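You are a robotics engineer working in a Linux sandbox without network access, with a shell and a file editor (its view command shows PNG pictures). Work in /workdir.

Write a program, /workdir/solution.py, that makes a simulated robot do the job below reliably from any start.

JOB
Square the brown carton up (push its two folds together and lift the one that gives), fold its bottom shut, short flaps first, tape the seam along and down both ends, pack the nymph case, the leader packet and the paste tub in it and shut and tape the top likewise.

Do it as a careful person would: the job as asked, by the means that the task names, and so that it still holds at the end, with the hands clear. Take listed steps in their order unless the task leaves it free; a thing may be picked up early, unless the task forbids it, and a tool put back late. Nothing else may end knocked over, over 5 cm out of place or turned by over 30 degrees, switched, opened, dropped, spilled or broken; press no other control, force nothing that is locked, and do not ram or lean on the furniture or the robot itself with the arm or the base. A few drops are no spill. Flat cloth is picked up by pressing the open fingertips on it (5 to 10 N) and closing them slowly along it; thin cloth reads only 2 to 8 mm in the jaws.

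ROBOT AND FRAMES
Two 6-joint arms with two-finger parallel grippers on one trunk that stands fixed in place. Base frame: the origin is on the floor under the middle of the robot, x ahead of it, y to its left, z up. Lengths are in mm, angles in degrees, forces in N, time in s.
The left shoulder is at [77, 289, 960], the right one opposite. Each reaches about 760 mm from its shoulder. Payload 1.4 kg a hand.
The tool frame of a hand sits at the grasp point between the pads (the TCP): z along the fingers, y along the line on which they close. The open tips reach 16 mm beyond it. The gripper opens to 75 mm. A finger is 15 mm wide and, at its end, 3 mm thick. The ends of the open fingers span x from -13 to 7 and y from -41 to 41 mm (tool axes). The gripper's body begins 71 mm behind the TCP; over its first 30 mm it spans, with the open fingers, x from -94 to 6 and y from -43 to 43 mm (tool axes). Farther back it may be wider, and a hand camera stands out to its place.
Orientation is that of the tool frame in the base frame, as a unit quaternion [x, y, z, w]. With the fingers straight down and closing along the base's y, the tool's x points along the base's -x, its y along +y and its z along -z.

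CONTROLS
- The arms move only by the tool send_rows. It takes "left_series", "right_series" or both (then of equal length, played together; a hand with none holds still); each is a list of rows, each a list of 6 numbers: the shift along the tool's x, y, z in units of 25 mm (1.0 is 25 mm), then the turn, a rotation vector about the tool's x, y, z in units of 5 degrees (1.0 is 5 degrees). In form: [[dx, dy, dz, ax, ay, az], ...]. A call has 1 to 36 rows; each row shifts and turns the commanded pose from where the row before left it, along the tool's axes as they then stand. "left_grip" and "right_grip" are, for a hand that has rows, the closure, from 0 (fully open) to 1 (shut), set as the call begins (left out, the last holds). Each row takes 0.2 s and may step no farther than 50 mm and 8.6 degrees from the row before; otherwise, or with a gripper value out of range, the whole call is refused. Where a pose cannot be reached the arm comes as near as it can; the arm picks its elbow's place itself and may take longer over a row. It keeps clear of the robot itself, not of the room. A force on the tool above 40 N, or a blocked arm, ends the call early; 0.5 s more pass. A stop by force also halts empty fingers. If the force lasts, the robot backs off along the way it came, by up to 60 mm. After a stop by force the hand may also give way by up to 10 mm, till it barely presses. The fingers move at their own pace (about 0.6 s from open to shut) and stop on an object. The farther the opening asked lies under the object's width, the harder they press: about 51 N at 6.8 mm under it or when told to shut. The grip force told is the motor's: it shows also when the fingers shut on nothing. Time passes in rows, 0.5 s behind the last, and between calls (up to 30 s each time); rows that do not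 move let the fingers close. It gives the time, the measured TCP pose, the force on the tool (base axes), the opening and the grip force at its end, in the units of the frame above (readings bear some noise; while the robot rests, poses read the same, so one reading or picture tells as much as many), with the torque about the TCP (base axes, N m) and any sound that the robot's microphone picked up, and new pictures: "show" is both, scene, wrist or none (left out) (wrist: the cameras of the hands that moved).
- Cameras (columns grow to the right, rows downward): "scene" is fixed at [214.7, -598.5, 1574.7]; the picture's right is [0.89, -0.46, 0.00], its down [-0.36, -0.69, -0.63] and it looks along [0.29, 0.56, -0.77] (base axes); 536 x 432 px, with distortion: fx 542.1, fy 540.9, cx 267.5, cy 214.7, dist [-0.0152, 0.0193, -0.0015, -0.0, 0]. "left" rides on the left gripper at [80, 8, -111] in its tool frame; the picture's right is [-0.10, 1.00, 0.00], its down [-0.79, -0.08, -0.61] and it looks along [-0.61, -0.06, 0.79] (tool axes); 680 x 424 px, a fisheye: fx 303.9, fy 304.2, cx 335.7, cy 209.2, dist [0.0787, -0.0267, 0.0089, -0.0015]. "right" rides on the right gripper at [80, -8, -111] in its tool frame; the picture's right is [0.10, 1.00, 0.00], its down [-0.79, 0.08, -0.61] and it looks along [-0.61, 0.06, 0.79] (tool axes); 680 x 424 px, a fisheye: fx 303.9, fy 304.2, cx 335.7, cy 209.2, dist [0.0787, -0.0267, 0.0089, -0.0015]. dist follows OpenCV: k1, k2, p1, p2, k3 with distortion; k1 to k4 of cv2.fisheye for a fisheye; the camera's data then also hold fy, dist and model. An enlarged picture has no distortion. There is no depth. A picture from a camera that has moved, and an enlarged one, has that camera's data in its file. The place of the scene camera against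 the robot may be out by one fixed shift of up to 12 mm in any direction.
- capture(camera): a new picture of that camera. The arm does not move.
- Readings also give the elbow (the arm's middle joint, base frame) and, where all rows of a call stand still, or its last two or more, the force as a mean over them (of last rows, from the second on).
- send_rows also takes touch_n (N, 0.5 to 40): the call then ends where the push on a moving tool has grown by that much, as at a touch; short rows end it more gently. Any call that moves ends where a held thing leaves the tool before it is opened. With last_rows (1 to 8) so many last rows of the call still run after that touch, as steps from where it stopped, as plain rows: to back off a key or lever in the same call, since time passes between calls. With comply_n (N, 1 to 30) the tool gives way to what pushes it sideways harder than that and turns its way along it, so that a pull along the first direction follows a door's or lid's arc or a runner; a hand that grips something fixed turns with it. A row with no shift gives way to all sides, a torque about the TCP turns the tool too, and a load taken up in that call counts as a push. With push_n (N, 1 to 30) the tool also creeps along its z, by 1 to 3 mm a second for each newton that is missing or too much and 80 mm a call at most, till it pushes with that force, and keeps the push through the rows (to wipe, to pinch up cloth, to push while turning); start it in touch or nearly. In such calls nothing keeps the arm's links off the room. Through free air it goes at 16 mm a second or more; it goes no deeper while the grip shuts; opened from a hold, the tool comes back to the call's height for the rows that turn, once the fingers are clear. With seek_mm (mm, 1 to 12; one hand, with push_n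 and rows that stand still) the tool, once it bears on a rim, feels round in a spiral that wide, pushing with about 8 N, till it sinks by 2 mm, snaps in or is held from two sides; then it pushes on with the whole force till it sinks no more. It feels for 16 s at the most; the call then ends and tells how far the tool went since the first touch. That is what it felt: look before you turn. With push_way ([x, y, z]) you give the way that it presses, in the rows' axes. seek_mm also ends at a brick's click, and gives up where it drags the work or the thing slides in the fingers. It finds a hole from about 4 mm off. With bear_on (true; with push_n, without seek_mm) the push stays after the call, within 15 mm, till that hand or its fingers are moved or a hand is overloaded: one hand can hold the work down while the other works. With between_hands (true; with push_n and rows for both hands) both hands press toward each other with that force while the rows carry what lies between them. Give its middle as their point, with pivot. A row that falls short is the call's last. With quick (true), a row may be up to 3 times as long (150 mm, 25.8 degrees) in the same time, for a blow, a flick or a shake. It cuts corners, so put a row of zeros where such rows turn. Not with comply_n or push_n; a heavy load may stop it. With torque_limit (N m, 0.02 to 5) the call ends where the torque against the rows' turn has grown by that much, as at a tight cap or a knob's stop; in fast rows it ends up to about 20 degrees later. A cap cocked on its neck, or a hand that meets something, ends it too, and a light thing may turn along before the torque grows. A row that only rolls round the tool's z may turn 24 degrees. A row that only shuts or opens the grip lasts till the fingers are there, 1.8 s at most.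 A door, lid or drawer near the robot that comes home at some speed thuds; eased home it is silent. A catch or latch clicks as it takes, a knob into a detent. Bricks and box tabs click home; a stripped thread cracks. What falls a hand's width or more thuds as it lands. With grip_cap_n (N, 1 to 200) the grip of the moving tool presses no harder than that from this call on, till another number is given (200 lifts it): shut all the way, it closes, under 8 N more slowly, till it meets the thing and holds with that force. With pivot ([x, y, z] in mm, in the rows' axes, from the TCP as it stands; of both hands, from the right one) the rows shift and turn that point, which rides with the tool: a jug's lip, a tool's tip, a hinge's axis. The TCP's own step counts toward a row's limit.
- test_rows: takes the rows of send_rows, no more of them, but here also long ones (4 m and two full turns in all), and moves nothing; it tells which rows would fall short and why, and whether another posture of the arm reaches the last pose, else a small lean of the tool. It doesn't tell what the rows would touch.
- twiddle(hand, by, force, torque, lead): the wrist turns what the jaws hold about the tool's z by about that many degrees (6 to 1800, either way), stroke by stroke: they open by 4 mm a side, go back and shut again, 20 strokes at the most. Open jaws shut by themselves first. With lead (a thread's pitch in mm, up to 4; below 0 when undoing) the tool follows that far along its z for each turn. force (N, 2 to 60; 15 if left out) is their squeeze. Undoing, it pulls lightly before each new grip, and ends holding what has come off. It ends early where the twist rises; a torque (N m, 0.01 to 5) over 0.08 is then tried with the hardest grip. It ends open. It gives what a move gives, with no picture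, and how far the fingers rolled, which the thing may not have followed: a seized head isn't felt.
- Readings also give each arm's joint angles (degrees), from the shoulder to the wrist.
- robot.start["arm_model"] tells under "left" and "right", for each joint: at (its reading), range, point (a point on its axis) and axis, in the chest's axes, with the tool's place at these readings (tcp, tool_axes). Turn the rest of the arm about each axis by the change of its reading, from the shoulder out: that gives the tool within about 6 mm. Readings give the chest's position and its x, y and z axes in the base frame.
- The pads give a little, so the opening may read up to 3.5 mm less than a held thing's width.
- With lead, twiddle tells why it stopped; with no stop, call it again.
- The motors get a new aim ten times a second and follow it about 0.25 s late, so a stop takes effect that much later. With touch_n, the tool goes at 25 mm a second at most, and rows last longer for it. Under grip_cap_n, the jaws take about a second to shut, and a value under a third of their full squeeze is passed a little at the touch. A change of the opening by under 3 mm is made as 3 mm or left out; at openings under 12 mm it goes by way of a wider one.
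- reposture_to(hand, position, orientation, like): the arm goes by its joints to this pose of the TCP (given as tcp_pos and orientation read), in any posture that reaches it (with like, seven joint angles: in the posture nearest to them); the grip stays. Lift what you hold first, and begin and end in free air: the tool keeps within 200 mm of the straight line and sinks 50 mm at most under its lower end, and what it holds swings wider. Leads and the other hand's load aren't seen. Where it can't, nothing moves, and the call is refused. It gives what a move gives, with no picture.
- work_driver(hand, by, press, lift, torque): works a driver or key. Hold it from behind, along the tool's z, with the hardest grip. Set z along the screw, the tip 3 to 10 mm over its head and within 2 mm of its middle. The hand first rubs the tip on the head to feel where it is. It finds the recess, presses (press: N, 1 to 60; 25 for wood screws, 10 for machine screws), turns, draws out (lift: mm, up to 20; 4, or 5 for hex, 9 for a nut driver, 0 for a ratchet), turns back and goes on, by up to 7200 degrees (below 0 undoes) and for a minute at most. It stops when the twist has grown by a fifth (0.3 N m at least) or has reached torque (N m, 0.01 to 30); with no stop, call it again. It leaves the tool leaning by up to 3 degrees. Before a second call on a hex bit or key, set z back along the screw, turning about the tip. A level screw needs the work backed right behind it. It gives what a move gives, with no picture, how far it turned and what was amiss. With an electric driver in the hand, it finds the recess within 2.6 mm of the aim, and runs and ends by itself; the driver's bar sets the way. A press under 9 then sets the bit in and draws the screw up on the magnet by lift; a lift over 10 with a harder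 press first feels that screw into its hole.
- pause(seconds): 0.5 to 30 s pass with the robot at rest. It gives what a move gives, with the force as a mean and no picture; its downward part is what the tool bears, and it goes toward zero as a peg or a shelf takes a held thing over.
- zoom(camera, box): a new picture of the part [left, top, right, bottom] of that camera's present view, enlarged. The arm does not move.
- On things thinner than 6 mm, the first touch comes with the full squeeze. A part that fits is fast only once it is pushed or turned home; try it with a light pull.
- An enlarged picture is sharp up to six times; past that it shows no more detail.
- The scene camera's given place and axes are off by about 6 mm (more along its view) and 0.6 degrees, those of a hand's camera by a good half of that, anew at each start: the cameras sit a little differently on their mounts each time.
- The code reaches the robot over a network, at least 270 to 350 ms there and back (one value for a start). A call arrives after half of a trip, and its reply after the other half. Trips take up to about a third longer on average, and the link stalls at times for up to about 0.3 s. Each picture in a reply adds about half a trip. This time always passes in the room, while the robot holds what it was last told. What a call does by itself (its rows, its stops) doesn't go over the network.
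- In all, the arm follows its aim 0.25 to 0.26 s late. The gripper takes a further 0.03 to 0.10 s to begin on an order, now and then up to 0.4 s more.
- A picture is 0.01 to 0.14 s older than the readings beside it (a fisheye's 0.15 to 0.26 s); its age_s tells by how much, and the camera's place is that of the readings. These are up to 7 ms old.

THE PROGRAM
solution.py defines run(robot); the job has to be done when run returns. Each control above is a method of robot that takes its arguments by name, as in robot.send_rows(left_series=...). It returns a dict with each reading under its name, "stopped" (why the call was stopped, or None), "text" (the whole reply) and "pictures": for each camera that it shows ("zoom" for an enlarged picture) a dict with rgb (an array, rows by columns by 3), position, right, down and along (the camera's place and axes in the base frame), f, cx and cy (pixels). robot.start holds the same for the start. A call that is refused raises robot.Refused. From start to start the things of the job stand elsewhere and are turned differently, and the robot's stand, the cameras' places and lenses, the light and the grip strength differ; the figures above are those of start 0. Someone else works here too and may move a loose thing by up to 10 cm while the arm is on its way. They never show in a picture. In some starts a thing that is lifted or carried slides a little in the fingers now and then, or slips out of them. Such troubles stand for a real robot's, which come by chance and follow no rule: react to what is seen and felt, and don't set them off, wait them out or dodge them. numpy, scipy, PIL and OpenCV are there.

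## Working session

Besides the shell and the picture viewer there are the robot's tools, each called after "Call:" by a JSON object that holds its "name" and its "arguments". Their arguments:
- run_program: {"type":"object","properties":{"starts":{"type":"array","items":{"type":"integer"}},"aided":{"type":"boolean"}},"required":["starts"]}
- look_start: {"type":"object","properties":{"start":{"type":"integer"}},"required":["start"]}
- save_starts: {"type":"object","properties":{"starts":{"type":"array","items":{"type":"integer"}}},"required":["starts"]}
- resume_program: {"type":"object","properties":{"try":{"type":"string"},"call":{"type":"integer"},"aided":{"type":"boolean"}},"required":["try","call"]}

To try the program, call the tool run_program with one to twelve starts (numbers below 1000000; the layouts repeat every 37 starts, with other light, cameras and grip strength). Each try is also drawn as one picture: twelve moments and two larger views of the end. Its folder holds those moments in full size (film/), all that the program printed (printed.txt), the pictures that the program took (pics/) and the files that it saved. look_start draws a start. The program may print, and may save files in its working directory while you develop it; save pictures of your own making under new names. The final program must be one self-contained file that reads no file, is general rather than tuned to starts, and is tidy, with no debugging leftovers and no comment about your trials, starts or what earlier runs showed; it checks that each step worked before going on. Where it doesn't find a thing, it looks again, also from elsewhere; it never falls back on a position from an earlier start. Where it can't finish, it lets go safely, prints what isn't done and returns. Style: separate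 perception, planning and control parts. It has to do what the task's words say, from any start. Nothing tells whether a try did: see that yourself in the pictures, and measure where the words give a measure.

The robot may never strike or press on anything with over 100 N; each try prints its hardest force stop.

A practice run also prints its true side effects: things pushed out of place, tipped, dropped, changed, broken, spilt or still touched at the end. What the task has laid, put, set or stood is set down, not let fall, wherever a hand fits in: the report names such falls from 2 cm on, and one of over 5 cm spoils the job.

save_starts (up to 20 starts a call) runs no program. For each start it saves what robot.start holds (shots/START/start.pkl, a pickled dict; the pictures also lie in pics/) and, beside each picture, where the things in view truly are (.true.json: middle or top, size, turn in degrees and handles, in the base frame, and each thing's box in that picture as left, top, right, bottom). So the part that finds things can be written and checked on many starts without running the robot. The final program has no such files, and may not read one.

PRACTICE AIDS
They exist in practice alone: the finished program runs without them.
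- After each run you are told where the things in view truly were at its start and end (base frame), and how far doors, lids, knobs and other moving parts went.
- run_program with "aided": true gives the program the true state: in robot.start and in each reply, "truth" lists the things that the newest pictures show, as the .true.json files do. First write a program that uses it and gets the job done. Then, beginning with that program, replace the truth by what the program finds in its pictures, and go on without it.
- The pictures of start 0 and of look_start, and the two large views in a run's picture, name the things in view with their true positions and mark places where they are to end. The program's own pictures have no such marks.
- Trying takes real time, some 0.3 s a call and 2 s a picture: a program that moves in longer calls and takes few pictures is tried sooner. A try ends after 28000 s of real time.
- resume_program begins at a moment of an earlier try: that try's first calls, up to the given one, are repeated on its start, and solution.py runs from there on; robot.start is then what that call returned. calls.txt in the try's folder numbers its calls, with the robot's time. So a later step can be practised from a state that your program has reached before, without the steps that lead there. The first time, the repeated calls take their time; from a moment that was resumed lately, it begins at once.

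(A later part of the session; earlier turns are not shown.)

```bash
cd /workdir; cat dev/geo.py dev/things.py dev/plan.py
```

```text
import contextlib
import math

import cv2
import numpy as np
from scipy.optimize import least_squares
from scipy.spatial.transform import Rotation

# ---------------------------------------------------------------- geometry
# Poses are 4 x 4 matrices; lengths are in mm and angles in degrees.

X, Y, Z = np.eye(3)
HANDS = ('left', 'right')
SIDE = {'left': 1.0, 'right': -1.0}


def vec(*a):
    return np.array(a, float)


def unit(v):
    return np.asarray(v, float) / np.linalg.norm(v)


def sin(deg):
    return math.sin(math.radians(deg))


def cos(deg):
    return math.cos(math.radians(deg))


def wrap(deg, period=360.0):
    return (deg + period / 2) % period - period / 2


def heading(v):
    return math.degrees(math.atan2(v[1], v[0]))


def from_rotvec(v):
    return Rotation.from_rotvec(np.radians(v)).as_matrix()


def rotvec(R):
    return np.degrees(Rotation.from_matrix(R[:3, :3]).as_rotvec())


def rot(axis, deg):
    return from_rotvec(unit(axis) * deg)


def frame(z, x):
    """The orientation with this z axis whose x axis lies nearest to the given one."""
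    z = unit(z)
    x = unit(x - z * (x @ z))
    return np.column_stack([x, np.cross(z, x), z])


def pose(p=(0, 0, 0), R=np.eye(3)):
    T = np.eye(4)
    T[:3, :3], T[:3, 3] = R, p
    return T


def pos(T):
    return T[:3, 3].copy()


def inv(T):
    return pose(-T[:3, :3].T @ T[:3, 3], T[:3, :3].T)


def apply(T, points):
    return np.asarray(points, float) @ T[:3, :3].T + T[:3, 3]


def shifted(T, v):
    return pose(pos(T) + v, T[:3, :3])


def placed(x, y, z, yaw):
    return pose((x, y, z), rot(Z, yaw))


def blend(A, B, t):
    turn = rotvec(A[:3, :3].T @ B[:3, :3])
    return pose(pos(A) + t * (pos(B) - pos(A)), A[:3, :3] @ from_rotvec(t * turn))


def gap(A, B):
    """Distance and angle between two poses."""
    return np.linalg.norm(pos(A) - pos(B)), np.linalg.norm(rotvec(A[:3, :3].T @ B[:3, :3]))


DOWN = frame(-Z, -X)
TIP = 16.0


def tip_at(p, R):
    """The tool pose that puts the fingertips at p."""
    return pose(p - TIP * R[:, 2], R)


def tip_of(T):
    return apply(T, (0, 0, TIP))


# ---------------------------------------------------------------- arm model

LIMITS = np.array([[-148, 173], [-88, 118], [2, 175], [-88, 88], [2, 178], [-118, 118]], float)
STIFFNESS = vec(300, 250, 250, 13, 13, 7)        # N m per radian
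UPPER_ARM, FOREARM = 264.0, math.hypot(245, 60)
WRIST = vec(-44.0, 0, -166.3)                    # in the tool frame


def shoulder(hand):
    return vec(60, 300 * SIDE[hand], 960)


def joints(hand, T):
    """Joint angles for a tool pose, and the margin to the limits (below 0: out of reach)."""
    s = SIDE[hand]
    w = apply(T, WRIST) - shoulder(hand)
    azimuth = heading(w)
    R = rot(Z, -azimuth) @ T[:3, :3]
    yaw = math.degrees(math.asin(np.clip(R[1, 2], -1, 1)))
    pitch = wrap(math.degrees(math.atan2(-R[2, 2], R[0, 2])) - 90) + 90
    r = math.hypot(w[0], w[1]) - 20 - 74 * cos(pitch)
    h = w[2] + 74 * sin(pitch)
    d, a, b = math.hypot(r, h), UPPER_ARM, FOREARM
    elbow = math.acos(np.clip((a * a + b * b - d * d) / (2 * a * b), -1, 1))
    lift = math.atan2(h, r) + math.acos(np.clip((a * a + d * d - b * b) / (2 * a * d), -1, 1))
    q2 = 90 - math.degrees(lift)
    q3 = 180 - math.degrees(elbow - math.atan2(60, 245))
    roll = heading((rot(Y, pitch) @ rot(Z, yaw) @ frame(X, -Z)).T @ R[:, 0])
    q = vec(-s * azimuth, q2, q3, pitch - q2 - q3 + 90, 90 + s * yaw, -s * roll)
    return q, min(np.min(q - LIMITS[:, 0]), np.min(LIMITS[:, 1] - q), a + b - d)


def forward(hand, q):
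    """Tool pose for these joint angles, and the joints' centres from shoulder to wrist."""
    s = SIDE[hand]
    R = rot(Z, -s * q[0])
    points = [shoulder(hand) + R @ vec(20, 0, 0)]
    for angle, link in ((q[1], (0, 0, 264)), (q[2] - 90, (245, 0, 60)), (q[3], (74, 0, 0))):
        R = R @ rot(Y, angle)
        points.append(points[-1] + R @ vec(*link))
    R = R @ rot(Z, s * (q[4] - 90)) @ rot(X, -s * q[5]) @ frame(X, -Z)
    return pose(points[-1] - R @ WRIST, R), points


def loaded(hand, T, pushes):
    """The command with which the soft arm stands at T while it exerts these (force, point) pairs."""
    q, _ = joints(hand, T)
    here = forward(hand, q)[0]
    torque = np.zeros(6)
    for i in range(6):
        moved = forward(hand, q + 0.01 * np.eye(6)[i])[0]
        for force, at in pushes:
            point = apply(inv(T), at)
            torque[i] += (apply(moved, point) - apply(here, point)) @ force / 1000 / math.radians(0.01)
    return forward(hand, q + np.degrees(torque / STIFFNESS))[0] @ inv(here) @ T


def pressing(hand, T, force, at=None):
    return loaded(hand, T, [(force, tip_of(T) if at is None else at)])
# ---------------------------------------------------------------- the things of the job

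TABLE = 730.0

# The carton's frame lies in the middle of its walls: x along the seam, z to the end being worked on.
HALF_LONG, HALF_SHORT, BOARD, FLAP = 100.0, 70.0, 3.5, 70.0
SHORT_HINGE, LONG_HINGE = 42.0, 46.0
SHUT_FACE = LONG_HINGE + BOARD
ON_FLAPS, ON_BOTTOM = TABLE + LONG_HINGE + FLAP, TABLE + 48
# The flat carton's frame lies under its middle: the bottom flaps point along -x, the folds lie on y.
FOLD = HALF_LONG + HALF_SHORT
FLAT_SIZE = (2 * (LONG_HINGE + FLAP), 2 * FOLD, 11.0)

# The gun's frame lies in its roller: x from the handle to the roller, z along the roller's axis.
ROLLER, ROLLER_HALF = 12.0, 25.0
GUN_LEVEL = TABLE + 29
GUN_MIDDLE = vec(-141.5, 50.5, 0)
TAPE_ROLL = vec(-107.5, 60, 0)
GUN_WEIGHT = 5.0
ROLL_RADIUS = 54.0
GUN_OUTLINE = np.array([(x + r * cos(a), y + r * sin(a), 0) for a in range(0, 360, 30)
                        for x, y, r in ((0, 0, ROLLER), (-45, 25, 25), (*TAPE_ROLL[:2], ROLL_RADIUS))]
                       + [(u, v, 0) for u in range(-295, -160, 20) for v in (22, 45)])

CASE, PACKET, TUB = 'nymph case', 'leader packet', 'paste tub'
SIZE = {CASE: (96.0, 56.0, 26.0), PACKET: (80.0, 52.0, 28.0), TUB: (45.0, 45.0, 32.0)}

# ---------------------------------------------------------------- planning: poses of the hands

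def up(T, height):
    return shifted(T, Z * height)


def backed(T, distance):
    return T @ pose((0, 0, -distance))


def leaning(toward_x, toward_y, camera=180.0):
    """Fingers that point down and lean toward x and y; the camera rides at this heading."""
    return from_rotvec(vec(toward_y, -toward_x, 0)) @ rot(Z, camera - 180) @ DOWN


def margin(hand, *poses):
    return min(joints(hand, T)[1] for T in poses)


def reachable(hand, T, wanted=6.0):
    """The pose leant about its fingertips, away from the shoulder, as far as the arm needs."""
    axis = np.cross(tip_of(T) - shoulder(hand), Z)
    best = T
    for lean in range(3, 40, 3):
        if margin(hand, best) >= wanted:
            break
        leant = tip_at(tip_of(T), rot(axis, lean) @ T[:3, :3])
        best = max(best, leant, key=lambda P: margin(hand, P))
    return best


def by_joints(hand, A, B):
    """A path on which the joints turn evenly and the tool does not dip below both ends."""
    a, b = joints(hand, A)[0], joints(hand, B)[0]
    path = [forward(hand, a + t * (b - a))[0] for t in np.linspace(0, 1, 9)[1:-1]]
    low = min(A[2, 3], B[2, 3])
    return [up(T, max(0.0, low - T[2, 3])) for T in path] + [B]


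def dragging(hand, path, force=5.0):
    """Commands that press the fingertips down along a path and overcome the friction of what they drag."""
    ways = [np.zeros(3)] + [unit(tip_of(B) - tip_of(A) + 1e-6) for A, B in zip(path, path[1:])]
    return [pressing(hand, T, force * (0.55 * way - Z)) for T, way in zip(path, ways)]


def watching(hand, target, bearing, slant, distance):
    """The pose that shows the target above the fingers, seen along this bearing and slant."""
    sight = rot(Z, bearing) @ vec(sin(slant), 0, -cos(slant))
    R = rot(Z, bearing) @ leaning(slant - 22, 0)
    poses = [reachable(hand, pose(target - d * sight - R @ vec(80, 8 * SIDE[hand], -111), R), 4)
             for d in np.arange(distance, 220, -25)]
    return next((T for T in poses if margin(hand, T) > 3), poses[0])


def viewpoints(hands, target):
    """A first and a second choice of poses from which to look at a target."""
    if len(hands) > 1:
        return [{h: watching(h, target, -SIDE[h] * 62, *how) for h in hands} for how in ((47, 385), (56, 420))]
    hand, = hands
    away = (target - shoulder(hand))[:2]
    slant, distance = (np.interp(np.linalg.norm(away), (250, 700), ends) for ends in ((25, 55), (320, 390)))
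    return [{hand: watching(hand, target, heading(away) - SIDE[hand] * turn, slant, distance + more)}
            for turn, more in ((10, 0), (35, 50))]


def surveying(hand, x, y, bearing):
    return pose((x, SIDE[hand] * y, TABLE + 305), rot(Z, -SIDE[hand] * bearing) @ leaning(10, 0))


OVERVIEW = ((330, 490, 70), (245, 430, 0), (280, 170, 25))
SECOND_OVERVIEW = ((300, 400, 0), (400, 300, 80), (250, 120, -20))


def parked(hand):
    return surveying(hand, 280, 380, 0)


def work_spot(edge, back):
    """Where the carton is shut: well on the table, clear of what stands behind, in reach of both arms.

    The seam runs to the right of the right forearm, so that the tape gun passes it.
    """
    x = max(edge + 73, min(405, back - 210), 352)
    y = np.interp(x, (352, 448), (55, 22)) + np.clip(0.9 * (x + 210 - back), 0, 42)
    return vec(x, y, heading(vec(x, y, 0) - shoulder('right')) - 11.5)


# the flat carton

def slide_pose(hand, F, at):
    """Fingertips on the flat carton, at this point of it."""
    tip = apply(F, np.r_[at, 11])
    return reachable(hand, tip_at(tip, rot(Z, heading(tip - shoulder(hand))) @ leaning(30, 0)), 15)


def short_of(back, F, share):
    """The flat carton's pose, drawn back by this share of what it would run into the thing behind."""
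    return shifted(F, -X * share * max(0.0, footprint(F, FLAT_SIZE)[:, 0].max() + 12 - back))


def fold_pose(hand, F, y, z):
    """Shut fingertips beside a fold of the flat carton."""
    return F @ tip_at(vec(0, y, z), leaning(0, -35 * SIDE[hand]))


def wall_pose(F, hinge, angle, radius=130.0):
    """The right fingertips behind the wall that rises about this hinge."""
    return fold_pose('right', F, hinge[0] - radius * cos(angle), hinge[1] + radius * sin(angle))


def lying_tube(F):
    """The carton's frame once it is squared up where it lay flat."""
    return F @ pose((0, 35, HALF_SHORT + 2), np.column_stack([Y, -Z, -X]))


def upper_flap_grasp(bend):
    """The right hand's pinch on the lying tube's upper flap, which is bent up by so much."""
    hinge = pose((0, -68, LONG_HINGE))
    grasp = pose((-12, -68, 84), frame(vec(1, 0, -1), vec(-1, 0, -1)))
    return hinge @ pose(R=rot(X, bend)) @ inv(hinge) @ grasp


FLAP_ENTRY = pose((-22, -70, 115), upper_flap_grasp(42)[:3, :3])


# the flaps

def splay_pose(hand, C, y, z):
    """Fingertips inside a long flap."""
    R = rot(Y, -10 if hand == 'left' else -20) @ rot(X, -25 * SIDE[hand]) @ DOWN
    return reachable(hand, C @ tip_at(vec(-40, SIDE[hand] * y, z), R))


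def short_pose(hand, C, angle, force=0.0, lift=0.0):
    """Fingertips on the outside of a short flap that is folded by this angle."""
    deep = np.clip((angle - 80) / 50, 0, 1)
    R = rot(Z, 180 * (hand == 'right')) @ leaning(5 * deep - 10, 3 * deep - 25, 90)
    out = SIDE[hand] * X
    along, normal = Z * cos(angle) - out * sin(angle), out * cos(angle) + Z * sin(angle)
    tip = out * HALF_LONG + Z * (SHORT_HINGE + lift) + 43 * along + 8.5 * normal
    T = reachable(hand, C @ tip_at(tip, R), 8)
    return pressing(hand, T, -force * C[:3, :3] @ normal)


def ramp(C, side, slope, y, z, x, roll):
    """The right fingers' sloping backs laid across the carton, with their tips on this side."""
    back = unit(vec(0, -side, math.tan(math.radians(slope))))
    R = rot(back, roll) @ frame(back, Z) @ frame(vec(-cos(39), 0, -sin(39)), -Z).T
    return C @ pose(vec(x, side * y, z) - R @ vec(-10, 0, TIP), R)


def stretch(C):
    """How far the right arm has to reach for the carton, from 0 to 1."""
    return float(np.clip((C[0, 3] - 400) / 60, 0, 1))


def starting_pose(carton, end, angle, force=0.0, lift=0.0, inward=0.0):
    """The left fingers' backs on the free edge of the short flap at this end."""
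    E = carton.pose @ placed(end * HALF_LONG, 0, 0, -90 * end - 0.8 * carton.shear) @ pose((0, -HALF_LONG, 0))
    y = HALF_LONG - FLAP * sin(angle) + BOARD * cos(angle)
    z = SHORT_HINGE + FLAP * cos(angle) + BOARD * sin(angle)
    slope = float(np.interp(angle, (-20, 0, 25, 70), (42, 28, 28, 8)))
    T = ramp(E, 1, slope, y + 24 - inward, z + lift - 24 * math.tan(math.radians(slope)), 0, 15 * end)
    slant = float(np.interp(angle, (25, 55), (15, 0)))
    return pressing('left', T, -force * E[:3, :3] @ vec(0, sin(slant), cos(slant)), apply(E, (0, y, z)))


def long_pose(C, side, angle, force=0.0, lift=0.0, inward=0.0):
    """The right fingers' backs on the free edge of a long flap; the one on side -1 goes first."""
    y = HALF_SHORT - FLAP * sin(angle) + BOARD * cos(angle)
    z = LONG_HINGE + FLAP * cos(angle) + BOARD * sin(angle)
    if side < 0:
        x, level, least, roll = 0, (50, 88), np.interp(angle, (30, 75), (60, 85)), np.interp(angle, (30, 70), (-35, -22))
    else:
        x, level, least, roll = 30, (20, 50), 38, 35 + 8 * stretch(C)
    slope = float(np.interp(angle, level, (28, 2 + 2 * side)))
    reach = max(least, y + 24)
    T = ramp(C, side, slope, reach - inward, z + lift - (reach - y) * math.tan(math.radians(slope)), x, roll)
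    slant = float(np.interp(angle, (25, 55), (18, 0)))
    push = -force * C[:3, :3] @ vec(0, side * sin(slant), cos(slant))
    return pressing('right', T, push, apply(C, (x, side * y, z)))


def hold_pose(C, z, reach, force=0.0):
    """The right fingers across the far half of the seam, on both long flaps."""
    turned = C @ placed(50, 0, 0, stretch(C) * np.interp(reach, (-90, 18), (-14, 0)))
    T = ramp(turned, 1, 7, reach, z, 0, 20 + stretch(C) * np.interp(z, (67, 110), (0, 10)))
    return pressing('right', T, -force * Z, apply(C, (50, 0, SHUT_FACE)))


def steady_pose(C, lift=0.0, force=0.0):
    """The right fingertips on the shut carton beside the seam, with the camera on the seam."""
    T = ramp(C, 1, 16, -42, SHUT_FACE + lift, -20, 10)
    return pressing('right', T, -force * Z)


# moving the carton and turning it over

def sliding_pose(hand, C, force=0.0, clear=0.0, lift=0.0):
    """Fingertips on a long wall of the standing carton."""
    tip = vec(-15, SIDE[hand] * (74.5 + clear), 18 + lift)
    T = reachable(hand, C @ tip_at(tip, rot(Y, 10 if hand == 'left' else -30) @ rot(X, -38 * SIDE[hand]) @ DOWN))
    return pressing(hand, T, -SIDE[hand] * force * C[:3, 1])


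def clamp_pose(hand, C, end, angle, force=0.0, clear=0.0):
    """Fingertips on a long wall while the carton is tipped over its far edge, which ends at end."""
    edge = blend(C @ pose((103, 0, TABLE - ON_FLAPS)), end, min(1, angle / 60))
    lift = np.interp(angle, (0, 30, 50, 65, 72, 90), (0, 0, 15, 15, 0, -6))
    tip = Z * lift + rot(Y, angle) @ vec(-186, SIDE[hand] * (74.5 + clear), 136)
    pitch = 0.8 * (np.clip(angle, 30, 70) - 50) - (5 if hand == 'left' else 25)
    T = reachable(hand, edge @ tip_at(tip, rot(Y, pitch) @ rot(X, -38 * SIDE[hand]) @ DOWN))
    return pressing(hand, T, -SIDE[hand] * force * edge[:3, 1])


def righting(lying, C, t):
    """The carton's pose on its way from lying on an end wall to standing at C."""
    tilt, yaw = 90 * (1 - t), heading(lying[:3, 1]) - 90
    p = pos(lying) + t * (pos(C) - pos(lying))
    p[2] = TABLE + 103.5 * sin(tilt) + 50 * cos(tilt) + 22
    return pose(p, rot(Z, yaw + t * (heading(C[:3, 0]) - yaw)) @ rot(Y, -tilt))


def swung(lying, deg):
    """The lying carton turned about the edge of its left flap."""
    edge = pose(apply(lying, (0, 72, 94)))
    return edge @ pose(R=rot(Z, deg)) @ inv(edge) @ lying


def side_flap_grasp(lying, C):
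    """The left hand's pinch on the side flap of the lying carton, as steep as the arm's reach allows."""
    def grasp(lean):
        return pose((20 + max(0, 18 - lean), 72, 94), rot(Y, lean) @ DOWN)

    def ease(lean):
        ends = lying @ backed(grasp(lean), 48), righting(lying, C, 1) @ backed(grasp(lean), 35)
        return min(margin('left', *ends), 8) + 0.1 * lean

    return grasp(max(range(-12, 31, 3), key=ease))


# the tape gun

CARRY_GRASP = pose((-200, 33.5, -3), leaning(10, 0))
TAPING_GRASP = pose((-195, 33.5, -3), leaning(5, 0) @ rot(Z, 180))


def gun_ready(edge, back, home):
    """How the gun must lie, near its own place, for the left hand to take it with the camera toward the roller."""
    inward = max(0.0, 375 - apply(home, GUN_MIDDLE)[1])
    x = min(max(445, edge + 125) + 0.4 * inward, back - 105)
    return placed(x, 420 - inward, GUN_LEVEL, -62 - 0.12 * inward) @ pose(-GUN_MIDDLE)


def gun_way(back, A, B):
    """The lying gun's poses from A to B, just over the table and short of what stands behind."""
    def at(t):
        U = blend(A @ pose(GUN_MIDDLE), B @ pose(GUN_MIDDLE), t) @ pose(-GUN_MIDDLE)
        over = max(0.0, apply(U, GUN_OUTLINE)[:, 0].max() + 22 - back)
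        return shifted(U, vec(-over * min(1, 5 * t, 5 - 5 * t), 0, 12))

    return [at(t) for t in np.linspace(0, 1, 11)]


def gun_move(back, A, B):
    """A grasp and the way along which it brings the gun from A to B, or as far as the wrist turns."""
    for share in (1, 0.75, 0.5, 0.3):
        way = gun_way(back, A, blend(A @ pose(GUN_MIDDLE), B @ pose(GUN_MIDDLE), share) @ pose(-GUN_MIDDLE))
        for grasp in (CARRY_GRASP, TAPING_GRASP):
            if margin('left', *[U @ grasp for U in way], up(A @ grasp, 50), up(way[-1] @ grasp, 40)) > 3:
                return grasp, way
    return None, None


def gun_pose(C, roller, pitch):
    """The gun with its roller at this point of the carton and its handle raised by pitch ahead of it."""
    back, side = vec(-cos(pitch), 0, -sin(pitch)), vec(-sin(pitch), 0, cos(pitch))
    return C @ pose(roller, np.column_stack([back, side, np.cross(back, side)]))


def taping_pose(C, roller, pitch, push=(0, 0)):
    """The left hand's command for that, bearing the gun and pushing along the carton's x and z."""
    U = gun_pose(C, roller, pitch)
    loads = [(GUN_WEIGHT * Z, apply(U, (-130, 48, 0))), (C[:3, :3] @ vec(push[0], 0, push[1]), pos(U))]
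    return loaded('left', U @ TAPING_GRASP, loads)


# the contents

# name: (grasp point off the middle, y of the fingers in the carton, side of the camera, z of the foot)
STOWAGE = {CASE: (34, 42, 1, -44), PACKET: (16, -43, -1, -17), TUB: (0, 43, 1, -17)}
GRIP_DEPTH = 16.0
GRASP_REACH = 470.0


def item_grasps(name, offset):
    """Upright grasps across an item, in its frame."""
    tip = vec(-offset, 0, SIZE[name][2] / 2 - GRIP_DEPTH)
    return [pose(R=rot(Z, a)) @ tip_at(tip, DOWN) for a in range(0, 360, 15 if name == TUB else 180)]


def item_grasp(name, A, offset):
    """The grasp that suits the right arm best, or None if the item is out of its reach."""
    def ease(T):
        return min(margin('right', T, up(T, 60)), 25) - 0.02 * abs(joints('right', T)[0][5])

    best = max((A @ T for T in item_grasps(name, offset)), key=ease)
    return best if margin('right', best, up(best, 60)) > 3 else None


def drag_pose(name, A, lift=0.0):
    """The right fingertips on top of an item."""
    tip = pos(A) + Z * (SIZE[name][2] / 2 + lift)
    return reachable('right', tip_at(tip, rot(Z, heading(tip - shoulder('right'))) @ leaning(35, 0)), 12)


def drag_way(name, A, room):
    """The shift that brings a far item within the arm's grasp along the roomiest way."""
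    outline, inward = footprint(A, SIZE[name]), heading(shoulder('right') - pos(A))
    options = []
    for turn in range(-75, 76, 15):
        least = 15.0
        for length in range(40, 300, 20):
            v = rot(Z, inward + turn) @ X * length
            least = min(least, room(outline + v[:2]))
            radius = np.linalg.norm((pos(A) + v - shoulder('right'))[:2])
            far = radius > GRASP_REACH
            options.append((10 * least - 0.2 * length - 0.3 * abs(turn) - far * (100 + radius / 2), tuple(v)))
            if not far:
                break
    return vec(*max(options)[1])


def free_place(name, A, grasp, room):
    """The best place to set a held item down, filling up from the far right, and the room round it."""
    best = -np.inf, A, 0.0
    for radius in range(250, 460, 20):
        for azimuth in range(-39, 24, 3):
            p = shoulder('right') + rot(Z, azimuth) @ X * radius
            for turn in (0, -45, 45):
                B = placed(p[0], p[1], A[2, 3], azimuth + turn + heading(A[:3, 0]) - heading((A @ grasp)[:3, 0]) + 180)
                free = min(room(footprint(B, SIZE[name])), 30)
                score = free - 0.08 * azimuth - 0.02 * abs(turn) - 0.01 * abs(radius - 360)
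                if score > best[0] and margin('right', B @ grasp, up(B @ grasp, 80)) > 10:
                    best = score, B, free
    return best[1:]


def stowing_pose(name, C, z):
    """The right hand over an item's place in the carton, with its fingertips at height z."""
    _, y, camera, _ = STOWAGE[name]
    y *= np.interp(z, (30, 150), (1, 0.6))
    return reachable('right', C @ tip_at(vec(0, y, z), leaning(0, 0, 90 * camera)), 3)


def footprint(T, size):
    """Points that cover a thing's outline on the table."""
    grid = [np.linspace(-s / 2, s / 2, int(s / 20) + 2) for s in size[:2]]
    return apply(T, [(x, y, 0) for x in grid[0] for y in grid[1]])[:, :2]


def distance(a, b):
    return float(np.sqrt(((a[:, None] - b[None]) ** 2).sum(2).min()))
```

```bash
cd /workdir; cat dev/rig.py dev/stub.py dev/cam.py dev/main.py dev/log.py dev/resume.py
```

```text
# ---------------------------------------------------------------- control: moving the arms

class Stuck(Exception):
    """A step could not be done."""


class Dropped(Stuck):
    """A thing has left the fingers."""


class Rig:
    """Moves the arms along paths of absolute poses, trimmed for the sag of the soft joints."""

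    def __init__(self, robot):
        self.robot = robot
        self.last = robot.start
        self.sent = {h: self.pose(h) for h in HANDS}
        self.trim = {h: np.eye(4) for h in HANDS}
        self.heard = ''

    def pose(self, hand):
        R = Rotation.from_quat(self.last[hand + '_orientation']).as_matrix()
        return pose(self.last[hand + '_tcp_pos'], R)

    def width(self, hand):
        return self.last[hand + '_gripper_width']

    def tip(self, hand, T):
        """Where the fingertips are in the frame T."""
        return apply(inv(T), tip_of(self.pose(hand)))

    def trimmed(self, hand, T):
        return pose(pos(T) + pos(self.trim[hand]), self.trim[hand][:3, :3] @ T[:3, :3])

    def aim(self, hand):
        """The pose last asked of the hand."""
        T, trim = self.sent[hand], self.trim[hand]
        return pose(pos(T) - pos(trim), trim[:3, :3].T @ T[:3, :3])

    def note(self, reply):
        self.last = reply
        self.heard += str(reply.get('heard', ''))

    def listen(self):
        """The sounds since the last time."""
        heard, self.heard = self.heard, ''
        return heard

    def view(self, hand):
        reply = self.robot.capture(camera=hand)
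        self.seen(hand, reply)  #DEV
        return View(reply['pictures'][hand], self.pose(hand), hand, self.width(hand))

    def wait(self, seconds):
        self.note(self.robot.pause(seconds=seconds))

    def send(self, paths, grips=None, **options):
        """Plays one row for each commanded pose; returns why it stopped, if it did."""
        args = {h + '_grip': float(g) for h, g in (grips or {}).items()}
        for hand, path in paths.items():
            steps = [inv(A) @ B for A, B in zip([self.sent[hand]] + path, path)]
            args[hand + '_series'] = [np.r_[pos(S) / 25, rotvec(S) / 5].tolist() for S in steps]
        lag = {h: pos(self.pose(h)) - pos(self.sent[h]) for h in paths}
        self.note(self.robot.send_rows(**args, **options))
        stopped = self.last['stopped'] or next((k for k in self.last if 'out of reach' in k), None)
        for hand, path in paths.items():
            if 'is now the measured one' in (stopped or ''):
                self.sent[hand] = self.pose(hand)
            elif stopped:
                path = [self.sent[hand]] + path
                fine = [blend(A, B, t) for A, B in zip(path, path[1:]) for t in np.linspace(0, 1, 11)]
                here = shifted(self.pose(hand), -lag[hand])
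                self.sent[hand] = min(fine, key=lambda T: np.hypot(*gap(T, here)))
            else:
                self.sent[hand] = path[-1]
        trace(self, paths)  #DEV
        arrived = all(np.hypot(*gap(self.sent[h], path[-1])) < 9 for h, path in paths.items())
        return None if arrived and not self.last['stopped'] else stopped

    def follow(self, paths, grips=None, step=35.0, turn=8.0, **options):
        """Moves the hands together through their lists of poses."""
        paths = {h: [self.trimmed(h, T) for T in path] for h, path in paths.items()}
        rows = {h: [] for h in paths}
        before = {h: self.sent[h] for h in paths}
        for k in range(max(map(len, paths.values()))):
            goal = {h: path[min(k, len(path) - 1)] for h, path in paths.items()}
            gaps = [gap(before[h], goal[h]) for h in paths]
            n = max(1, math.ceil(max(max(d / step, a / turn) for d, a in gaps)))
            for h in paths:
                rows[h] += [blend(before[h], goal[h], (i + 1) / n) for i in range(n)]
            before = goal
        for i in range(0, len(next(iter(rows.values()))), 36):
            stopped = self.send({h: r[i:i + 36] for h, r in rows.items()}, grips, **options)
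            if stopped:
                return stopped
        return None

    def move(self, goals, grips=None, **options):
        return self.follow({h: [T] for h, T in goals.items()}, grips, **options)

    def travel(self, goals, grips=None, **options):
        """Moves through free air by the joints, so that none of them runs into its limit."""
        goals = {h: reachable(h, T, 4) for h, T in goals.items()}
        if not self.follow({h: by_joints(h, self.aim(h), T) for h, T in goals.items()}, grips, **options):
            return
        for hand, T in goals.items():
            if gap(self.aim(hand), T)[0] > 25:
                self.lift(hand, 50)
                self.go(hand, *by_joints(hand, self.aim(hand), T), **options)
                if gap(self.aim(hand), T)[0] > 25:
                    raise Stuck(f'the way of the {hand} hand is blocked')

    def go(self, hand, *path, grip=None, **options):
        return self.follow({hand: list(path)}, None if grip is None else {hand: grip}, **options)

    def nudge(self, hand, v, **options):
        return self.go(hand, shifted(self.aim(hand), v), **options)

    def lift(self, hand, height, **options):
        return self.go(hand, reachable(hand, up(self.aim(hand), height), 4), **options)

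    def settle(self, goals, within=2.0, tries=2, **options):
        """Goes to poses in free air and trims the commands till the readings agree."""
        if any(np.hypot(*gap(self.aim(h), T)) > 0.5 for h, T in goals.items()):
            if self.move(goals, **options):
                return False
        for _ in range(tries):
            off = {h: T for h, T in goals.items()
                   if np.hypot(*gap(self.pose(h), T)) > within and np.linalg.norm(self.last[h + '_force']) < 10}
            if not off:
                break
            for h in off:
                here, sent = self.pose(h), self.sent[h]
                lead = pose(np.clip(pos(sent) - pos(here), -30, 30), sent[:3, :3] @ here[:3, :3].T)
                self.trim[h] = blend(self.trim[h], lead, 0.9)
            self.move(off)
        return True

    def drag(self, paths):
        """Draws a thing along under the fingertips, till the readings say that they have arrived."""
        for hand, path in paths.items():
            self.touch(hand, pos(path[0]) - 8 * Z - pos(self.aim(hand)))
            paths[hand] = [up(T, np.clip(self.aim(hand)[2, 3] - path[0][2, 3], -8, 8)) for T in path]
        self.follow({h: dragging(h, path) for h, path in paths.items()}, step=10)
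        for _ in range(2):
            short = {h: (tip_of(path[-1]) - tip_of(self.pose(h))) * (1, 1, 0) for h, path in paths.items()}
            if max(map(np.linalg.norm, short.values())) > 6:
                self.move({h: shifted(self.aim(h), short[h]) for h in paths}, step=8)
        self.follow({h: [up(path[-1], 8), up(path[-1], 90)] for h, path in paths.items()}, step=20)

    def touch(self, hand, v, newtons=3.0):
        """Moves by v at most, till the hand meets something."""
        return bool(self.nudge(hand, v, step=10, touch_n=newtons))

    def grip(self, hand, closure, newtons=200):
        self.send({hand: [self.sent[hand]]}, {hand: closure}, grip_cap_n=newtons)
        return self.width(hand)

from collections import namedtuple
class Carton(namedtuple('Carton','pose shear shorts longs legs',defaults=(0.0,(0.0,0.0),(0.0,0.0),0.0))):
    def offset(self): return -HALF_SHORT*sin(self.shear)
class View:
    def __init__(s,pic,tcp,hand,width): s.pic,s.tcp,s.hand,s.width=pic,tcp,hand,width; s.id=len(SEEN)-1
def find_flat(views): return record('find_flat',views,(),true_flat(views))
def find_gun(views,guess=None): return record('find_gun',views,(guess,),true_gun(views,guess))
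def find_item(views,name,guess=None): return record('find_item',views,(name,guess),true_item(views,name,guess))
def fit_carton(views,guess,steady=False): return record('fit_carton',views,(tuple(guess),steady),true_carton(views,guess))
def find_roller(view,carton,guess): return record('find_roller',[view],(tuple(carton),guess),true_roller(view,carton,guess))
class Ground:
    def __init__(s,views,loose):
        record('Ground',views,(loose,),None); t=merged(views)['scrap tray']['centre']
        s.tray=vec(*t[:2]); s.edge=t[0]-185; s.back=merged(views).get('carton leaflet',{'centre':[t[0]+230]})['centre'][0]-120
    def room(s,P):
        q=np.abs(P-s.tray)-(42,52)
        r=np.abs(P-s.tray+(0,200))-(55,55)
        return min((P[:,0]-s.edge).min(),np.linalg.norm(np.maximum(q,0),axis=1).min(),np.linalg.norm(np.maximum(r,0),axis=1).min(),(P[:,1]-(s.tray[1]-340)).min(),(s.tray[0]+np.where(P[:,1]<s.tray[1]+20,70,330)-P[:,0]).min())
# ---------------------------------------------------------------- perception: the hands' cameras

class View:
    """A picture of a hand's fisheye camera, with the readings of the moment."""

    def __init__(self, picture, tcp, hand, width):
        self.rgb, self.tcp, self.hand, self.width = picture['rgb'], tcp, hand, width
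        axes = np.column_stack([picture[k] for k in ('right', 'down', 'along')])
        self.camera = pose(picture['position'], Rotation.from_matrix(axes).as_matrix())
        self.focal = vec(picture['f'], picture['fy'])
        self.centre = vec(picture['cx'], picture['cy'])
        self.lens = np.r_[np.asarray(picture['dist'], float)[::-1], 1.0]
        self.id = len(SEEN) - 1  #DEV

    def project(self, points, camera=None):
        p = apply(inv(self.camera if camera is None else camera), points)
        across = np.hypot(p[..., 0], p[..., 1]) + 1e-9
        angle = np.minimum(np.arctan2(across, p[..., 2]), 1.6)
        return p[..., :2] * (angle * np.polyval(self.lens, angle ** 2) / across)[..., None] * self.focal + self.centre

    def rays(self, pixels, camera=None):
        q = (np.asarray(pixels, float) - self.centre) / self.focal
        radius = np.linalg.norm(q, axis=-1, keepdims=True) + 1e-9
        angles = np.linspace(0, 1.6, 400)
        angle = np.interp(radius, angles * np.polyval(self.lens, angles ** 2), angles)
        ways = np.concatenate([q / radius * np.sin(angle), np.cos(angle)], axis=-1)
        return ways @ (self.camera if camera is None else camera)[:3, :3].T
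Rig.seen=seen
def run(robot):
    import traceback
    job=Job(robot); steps=job.steps(); first=0
    if STATE:
        S=pickle.loads(bytes.fromhex(STATE)); first=S['k']
        job.rig.sent,job.rig.trim=S['sent'],S['trim']; job.gun.home,job.gun.ready=S['home'],S.get('ready')
        for k,v in S['bench'].items(): setattr(job.bench,k,v)
        if job.bench.carton is not None: job.bench.carton=Carton(*job.bench.carton)
        job.bench.ground=Ground.__new__(Ground); job.bench.ground.__dict__=S['ground']
    if 'experiment' in globals(): steps[first]=('exp',lambda: experiment(job))
    for k,(name,step) in list(enumerate(steps))[first:LAST]:
        b=job.bench
        if k:
            job.rig.wait(0.5)
            dump('state',dict(k=k,clock=job.rig.last['clock'],sent=job.rig.sent,trim=job.rig.trim,home=job.gun.home,ready=job.gun.ready,ground=b.ground.__dict__,bench=dict(flat=b.flat,gun=b.gun,carton=None if b.carton is None else tuple(b.carton),spot=b.spot,items=b.items)))
        log('==',k,name)
        try: step()
        except Exception: log('!!',traceback.format_exc()[-600:]); print('failed',name); return
    log('== done')
import builtins, pickle
np.set_printoptions(precision=1, suppress=True, linewidth=200)
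_LOG = open('log.txt', 'w'); _REC = open('rec.pkl', 'wb'); SEEN=[]; _N=[0]
def log(*a): builtins.print(*a, file=_LOG, flush=True)
def I(v): return ','.join(str(int(round(x))) for x in v)
def dump(*a): pickle.dump(a,_REC); _REC.flush()
def trace(g, hands):
    import sys
    r = g.last; s = ''; f=sys._getframe(1)
    while f.f_locals.get('self') is g: f=f.f_back
    dump('move',dict(g.sent),{k:v for k,v in r.items() if k not in('pictures','text','truth')},f.f_code.co_name,f.f_lineno,dict(g.trim))
    for h in hands:
        P, A = g.pose(h), g.aim(h)
        s += f" {h[0]} {I(pos(P))} d{I(pos(P)-pos(A))} r{I(rotvec(P@inv(A)))} F{I(r[h+'_force'])} w{g.width(h):.0f} m{joints(h,g.sent[h])[1]:.0f}"
    st = str(r['stopped'] or '')
    st = ('touch' if 'changed by as much' in st else '!STOP '+st[:110]) if st else ''
    extra = ['!'+l[:12]+l[-90:] for l in r['text'].split('\n') if any(k in l for k in ('fell short', 'falls short', 'out of reach'))]
    log(f"#{r['clock']:.0f} {f.f_code.co_name}{s} {st} {' '.join(extra)[:150]} {r.get('heard','')}")
def seen(g,hand,reply):
    T={t['name']:t for t in reply.get('truth',[])}; SEEN.append(T); _N[0]=g
    dump('view',hand,g.pose(hand),g.width(hand),T,g.last['clock'],{h:g.pose(h) for h in HANDS})
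def merged(views):
    T={}
    for v in views: T.update(SEEN[v.id])
    return T
def record(fn,views,args,res):
    dump('call',fn,[v.id for v in views],args,tuple(res) if isinstance(res,tuple) else res)
    log('  >',fn,args[0] if fn=='find_item' else '',show(res)); return res
def show(r):
    if r is None: return 'None'
    if isinstance(r,tuple): return show(r[0])+f' sh{r[1]:.0f} S{I(r[2])} L{I(r[3])}'
    if r.shape==(4,4):
        k=0 if abs(r[2,0])<0.7 else 1
        return I(pos(r))+f' yaw{heading(r[:3,k]):.0f}'
    return I(r)
def true_flat(views):
    T=merged(views)
    if 'brown carton' in T:
        t=T['brown carton']; return placed(*t['centre'][:2],TABLE,t['yaw']+90)@pose((0,-70,0))
    for n,y in (('brown carton back wall',-70),('brown carton left wall',100)):
        if n in T:
            t=T[n]; return placed(*t['centre'][:2],TABLE,heading(t['axis'])+180)@pose((0,-y,0))
def true_gun(views,guess):
    t=merged(views).get('red tape gun')
    if t is None and guess is not None:
        r=_N[0].robot.capture(camera='scene'); dump('skip'); t={t['name']:t for t in r.get('truth',[])}.get('red tape gun')
        if t is None: log('  gun not listed'); return guess
    return None if t is None else placed(*t['centre'],t['yaw'])@pose(-GUN_MIDDLE)
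def true_item(views,name,guess):
    t=merged(views).get(name)
    if t is None: return None
    yaw=t['yaw']
    if guess is not None: yaw=heading(guess[:3,0])+(0 if name==TUB else wrap(yaw-heading(guess[:3,0]),180))
    return placed(*t['centre'],yaw)
def true_carton(views,guess):
    T={k.replace('brown carton','c'):v for k,v in merged(views).items()}
    ws=[k for k in ('c left wall','c right wall','c back wall') if k in T]
    if not ws: return None
    w=T[ws[0]]['now']; w=180-w if 'back' in ws[0] else w
    if w<45: return None
    loc={'c':(70*cos(w),72*sin(w),0),'c back wall':(-70*cos(w),-72*sin(w),0),'c left wall':(102,0,0),'c right wall':(-102,0,0)}
    ks=[k for k in loc if k in T]
    if len(ks)<2: return None
    A=np.array([loc[k] for k in ks],float); B=np.array([T[k]['centre'] for k in ks])
    R=Rotation.align_vectors(np.vstack([B-B.mean(0),150*vec(*T[ws[0]]['axis'])]),np.vstack([A-A.mean(0),150*Z]))[0].as_matrix()
    K=pose(B.mean(0)-R@A.mean(0),R); e='bottom'; sh=90-w; names=('left','right')
    if K[:3,2]@guess.pose[:3,2]<0: K=K@pose(R=rot(Y,180)); e='top'; sh=-sh; names=names[::-1]
    f=lambda n,d: T.get(f'c {n} {e} flap',{'now':d})['now']
    tilt=np.linalg.norm(rotvec(rot(Z,-heading((K[:3,:3]@guess.pose[:3,:3].T)[:,0]))@K[:3,:3]@guess.pose[:3,:3].T))
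    if tilt>3: log('  ! tilt',round(tilt))
    if tilt>25: return None
    return Carton(K,sh,tuple(f(n,d) for n,d in zip(names,guess.shorts)),tuple(f(n,d) for n,d in zip(('front','back'),guess.longs)),guess.legs)
def true_roller(view,carton,guess):
    g=_N[0]; t=SEEN[view.id].get('red tape gun')
    if t is None:
        r=g.robot.capture(camera='left'); dump('skip'); t={t['name']:t for t in r.get('truth',[])}.get('red tape gun')
    if t is None: return None
    U=g.pose('left')@inv(TAPING_GRASP)
    a=unit(apply(U,(-235.5,33.5,0))-apply(U,GUN_MIDDLE)); b=unit(vec(*t['handles'][0])-vec(*t['centre']))
    R=from_rotvec(np.degrees(np.cross(a,b)))@U[:3,:3]
    log('   guess',I(guess))
    return apply(inv(carton.pose),vec(*t['centre'])-R@GUN_MIDDLE)
def snap(g,tag,cam='scene'):
    r=g.robot.capture(camera=cam); dump('skip'); T={t['name'].replace('brown carton','c'):t for t in r.get('truth',[])}
    f=lambda n: '%.0f'%T[n]['now'] if n in T else '-'
    log('  snap',tag,'w',f('c left wall'),f('c right wall'),*[e[0]+' '+'/'.join(f(f'c {n} {e} flap') for n in ('left','right','front','back')) for e in ('bottom','top')],*[I(T[k]['centre']) for k in ('c left wall','c right wall') if k in T])
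STATE=''
LAST=9
```

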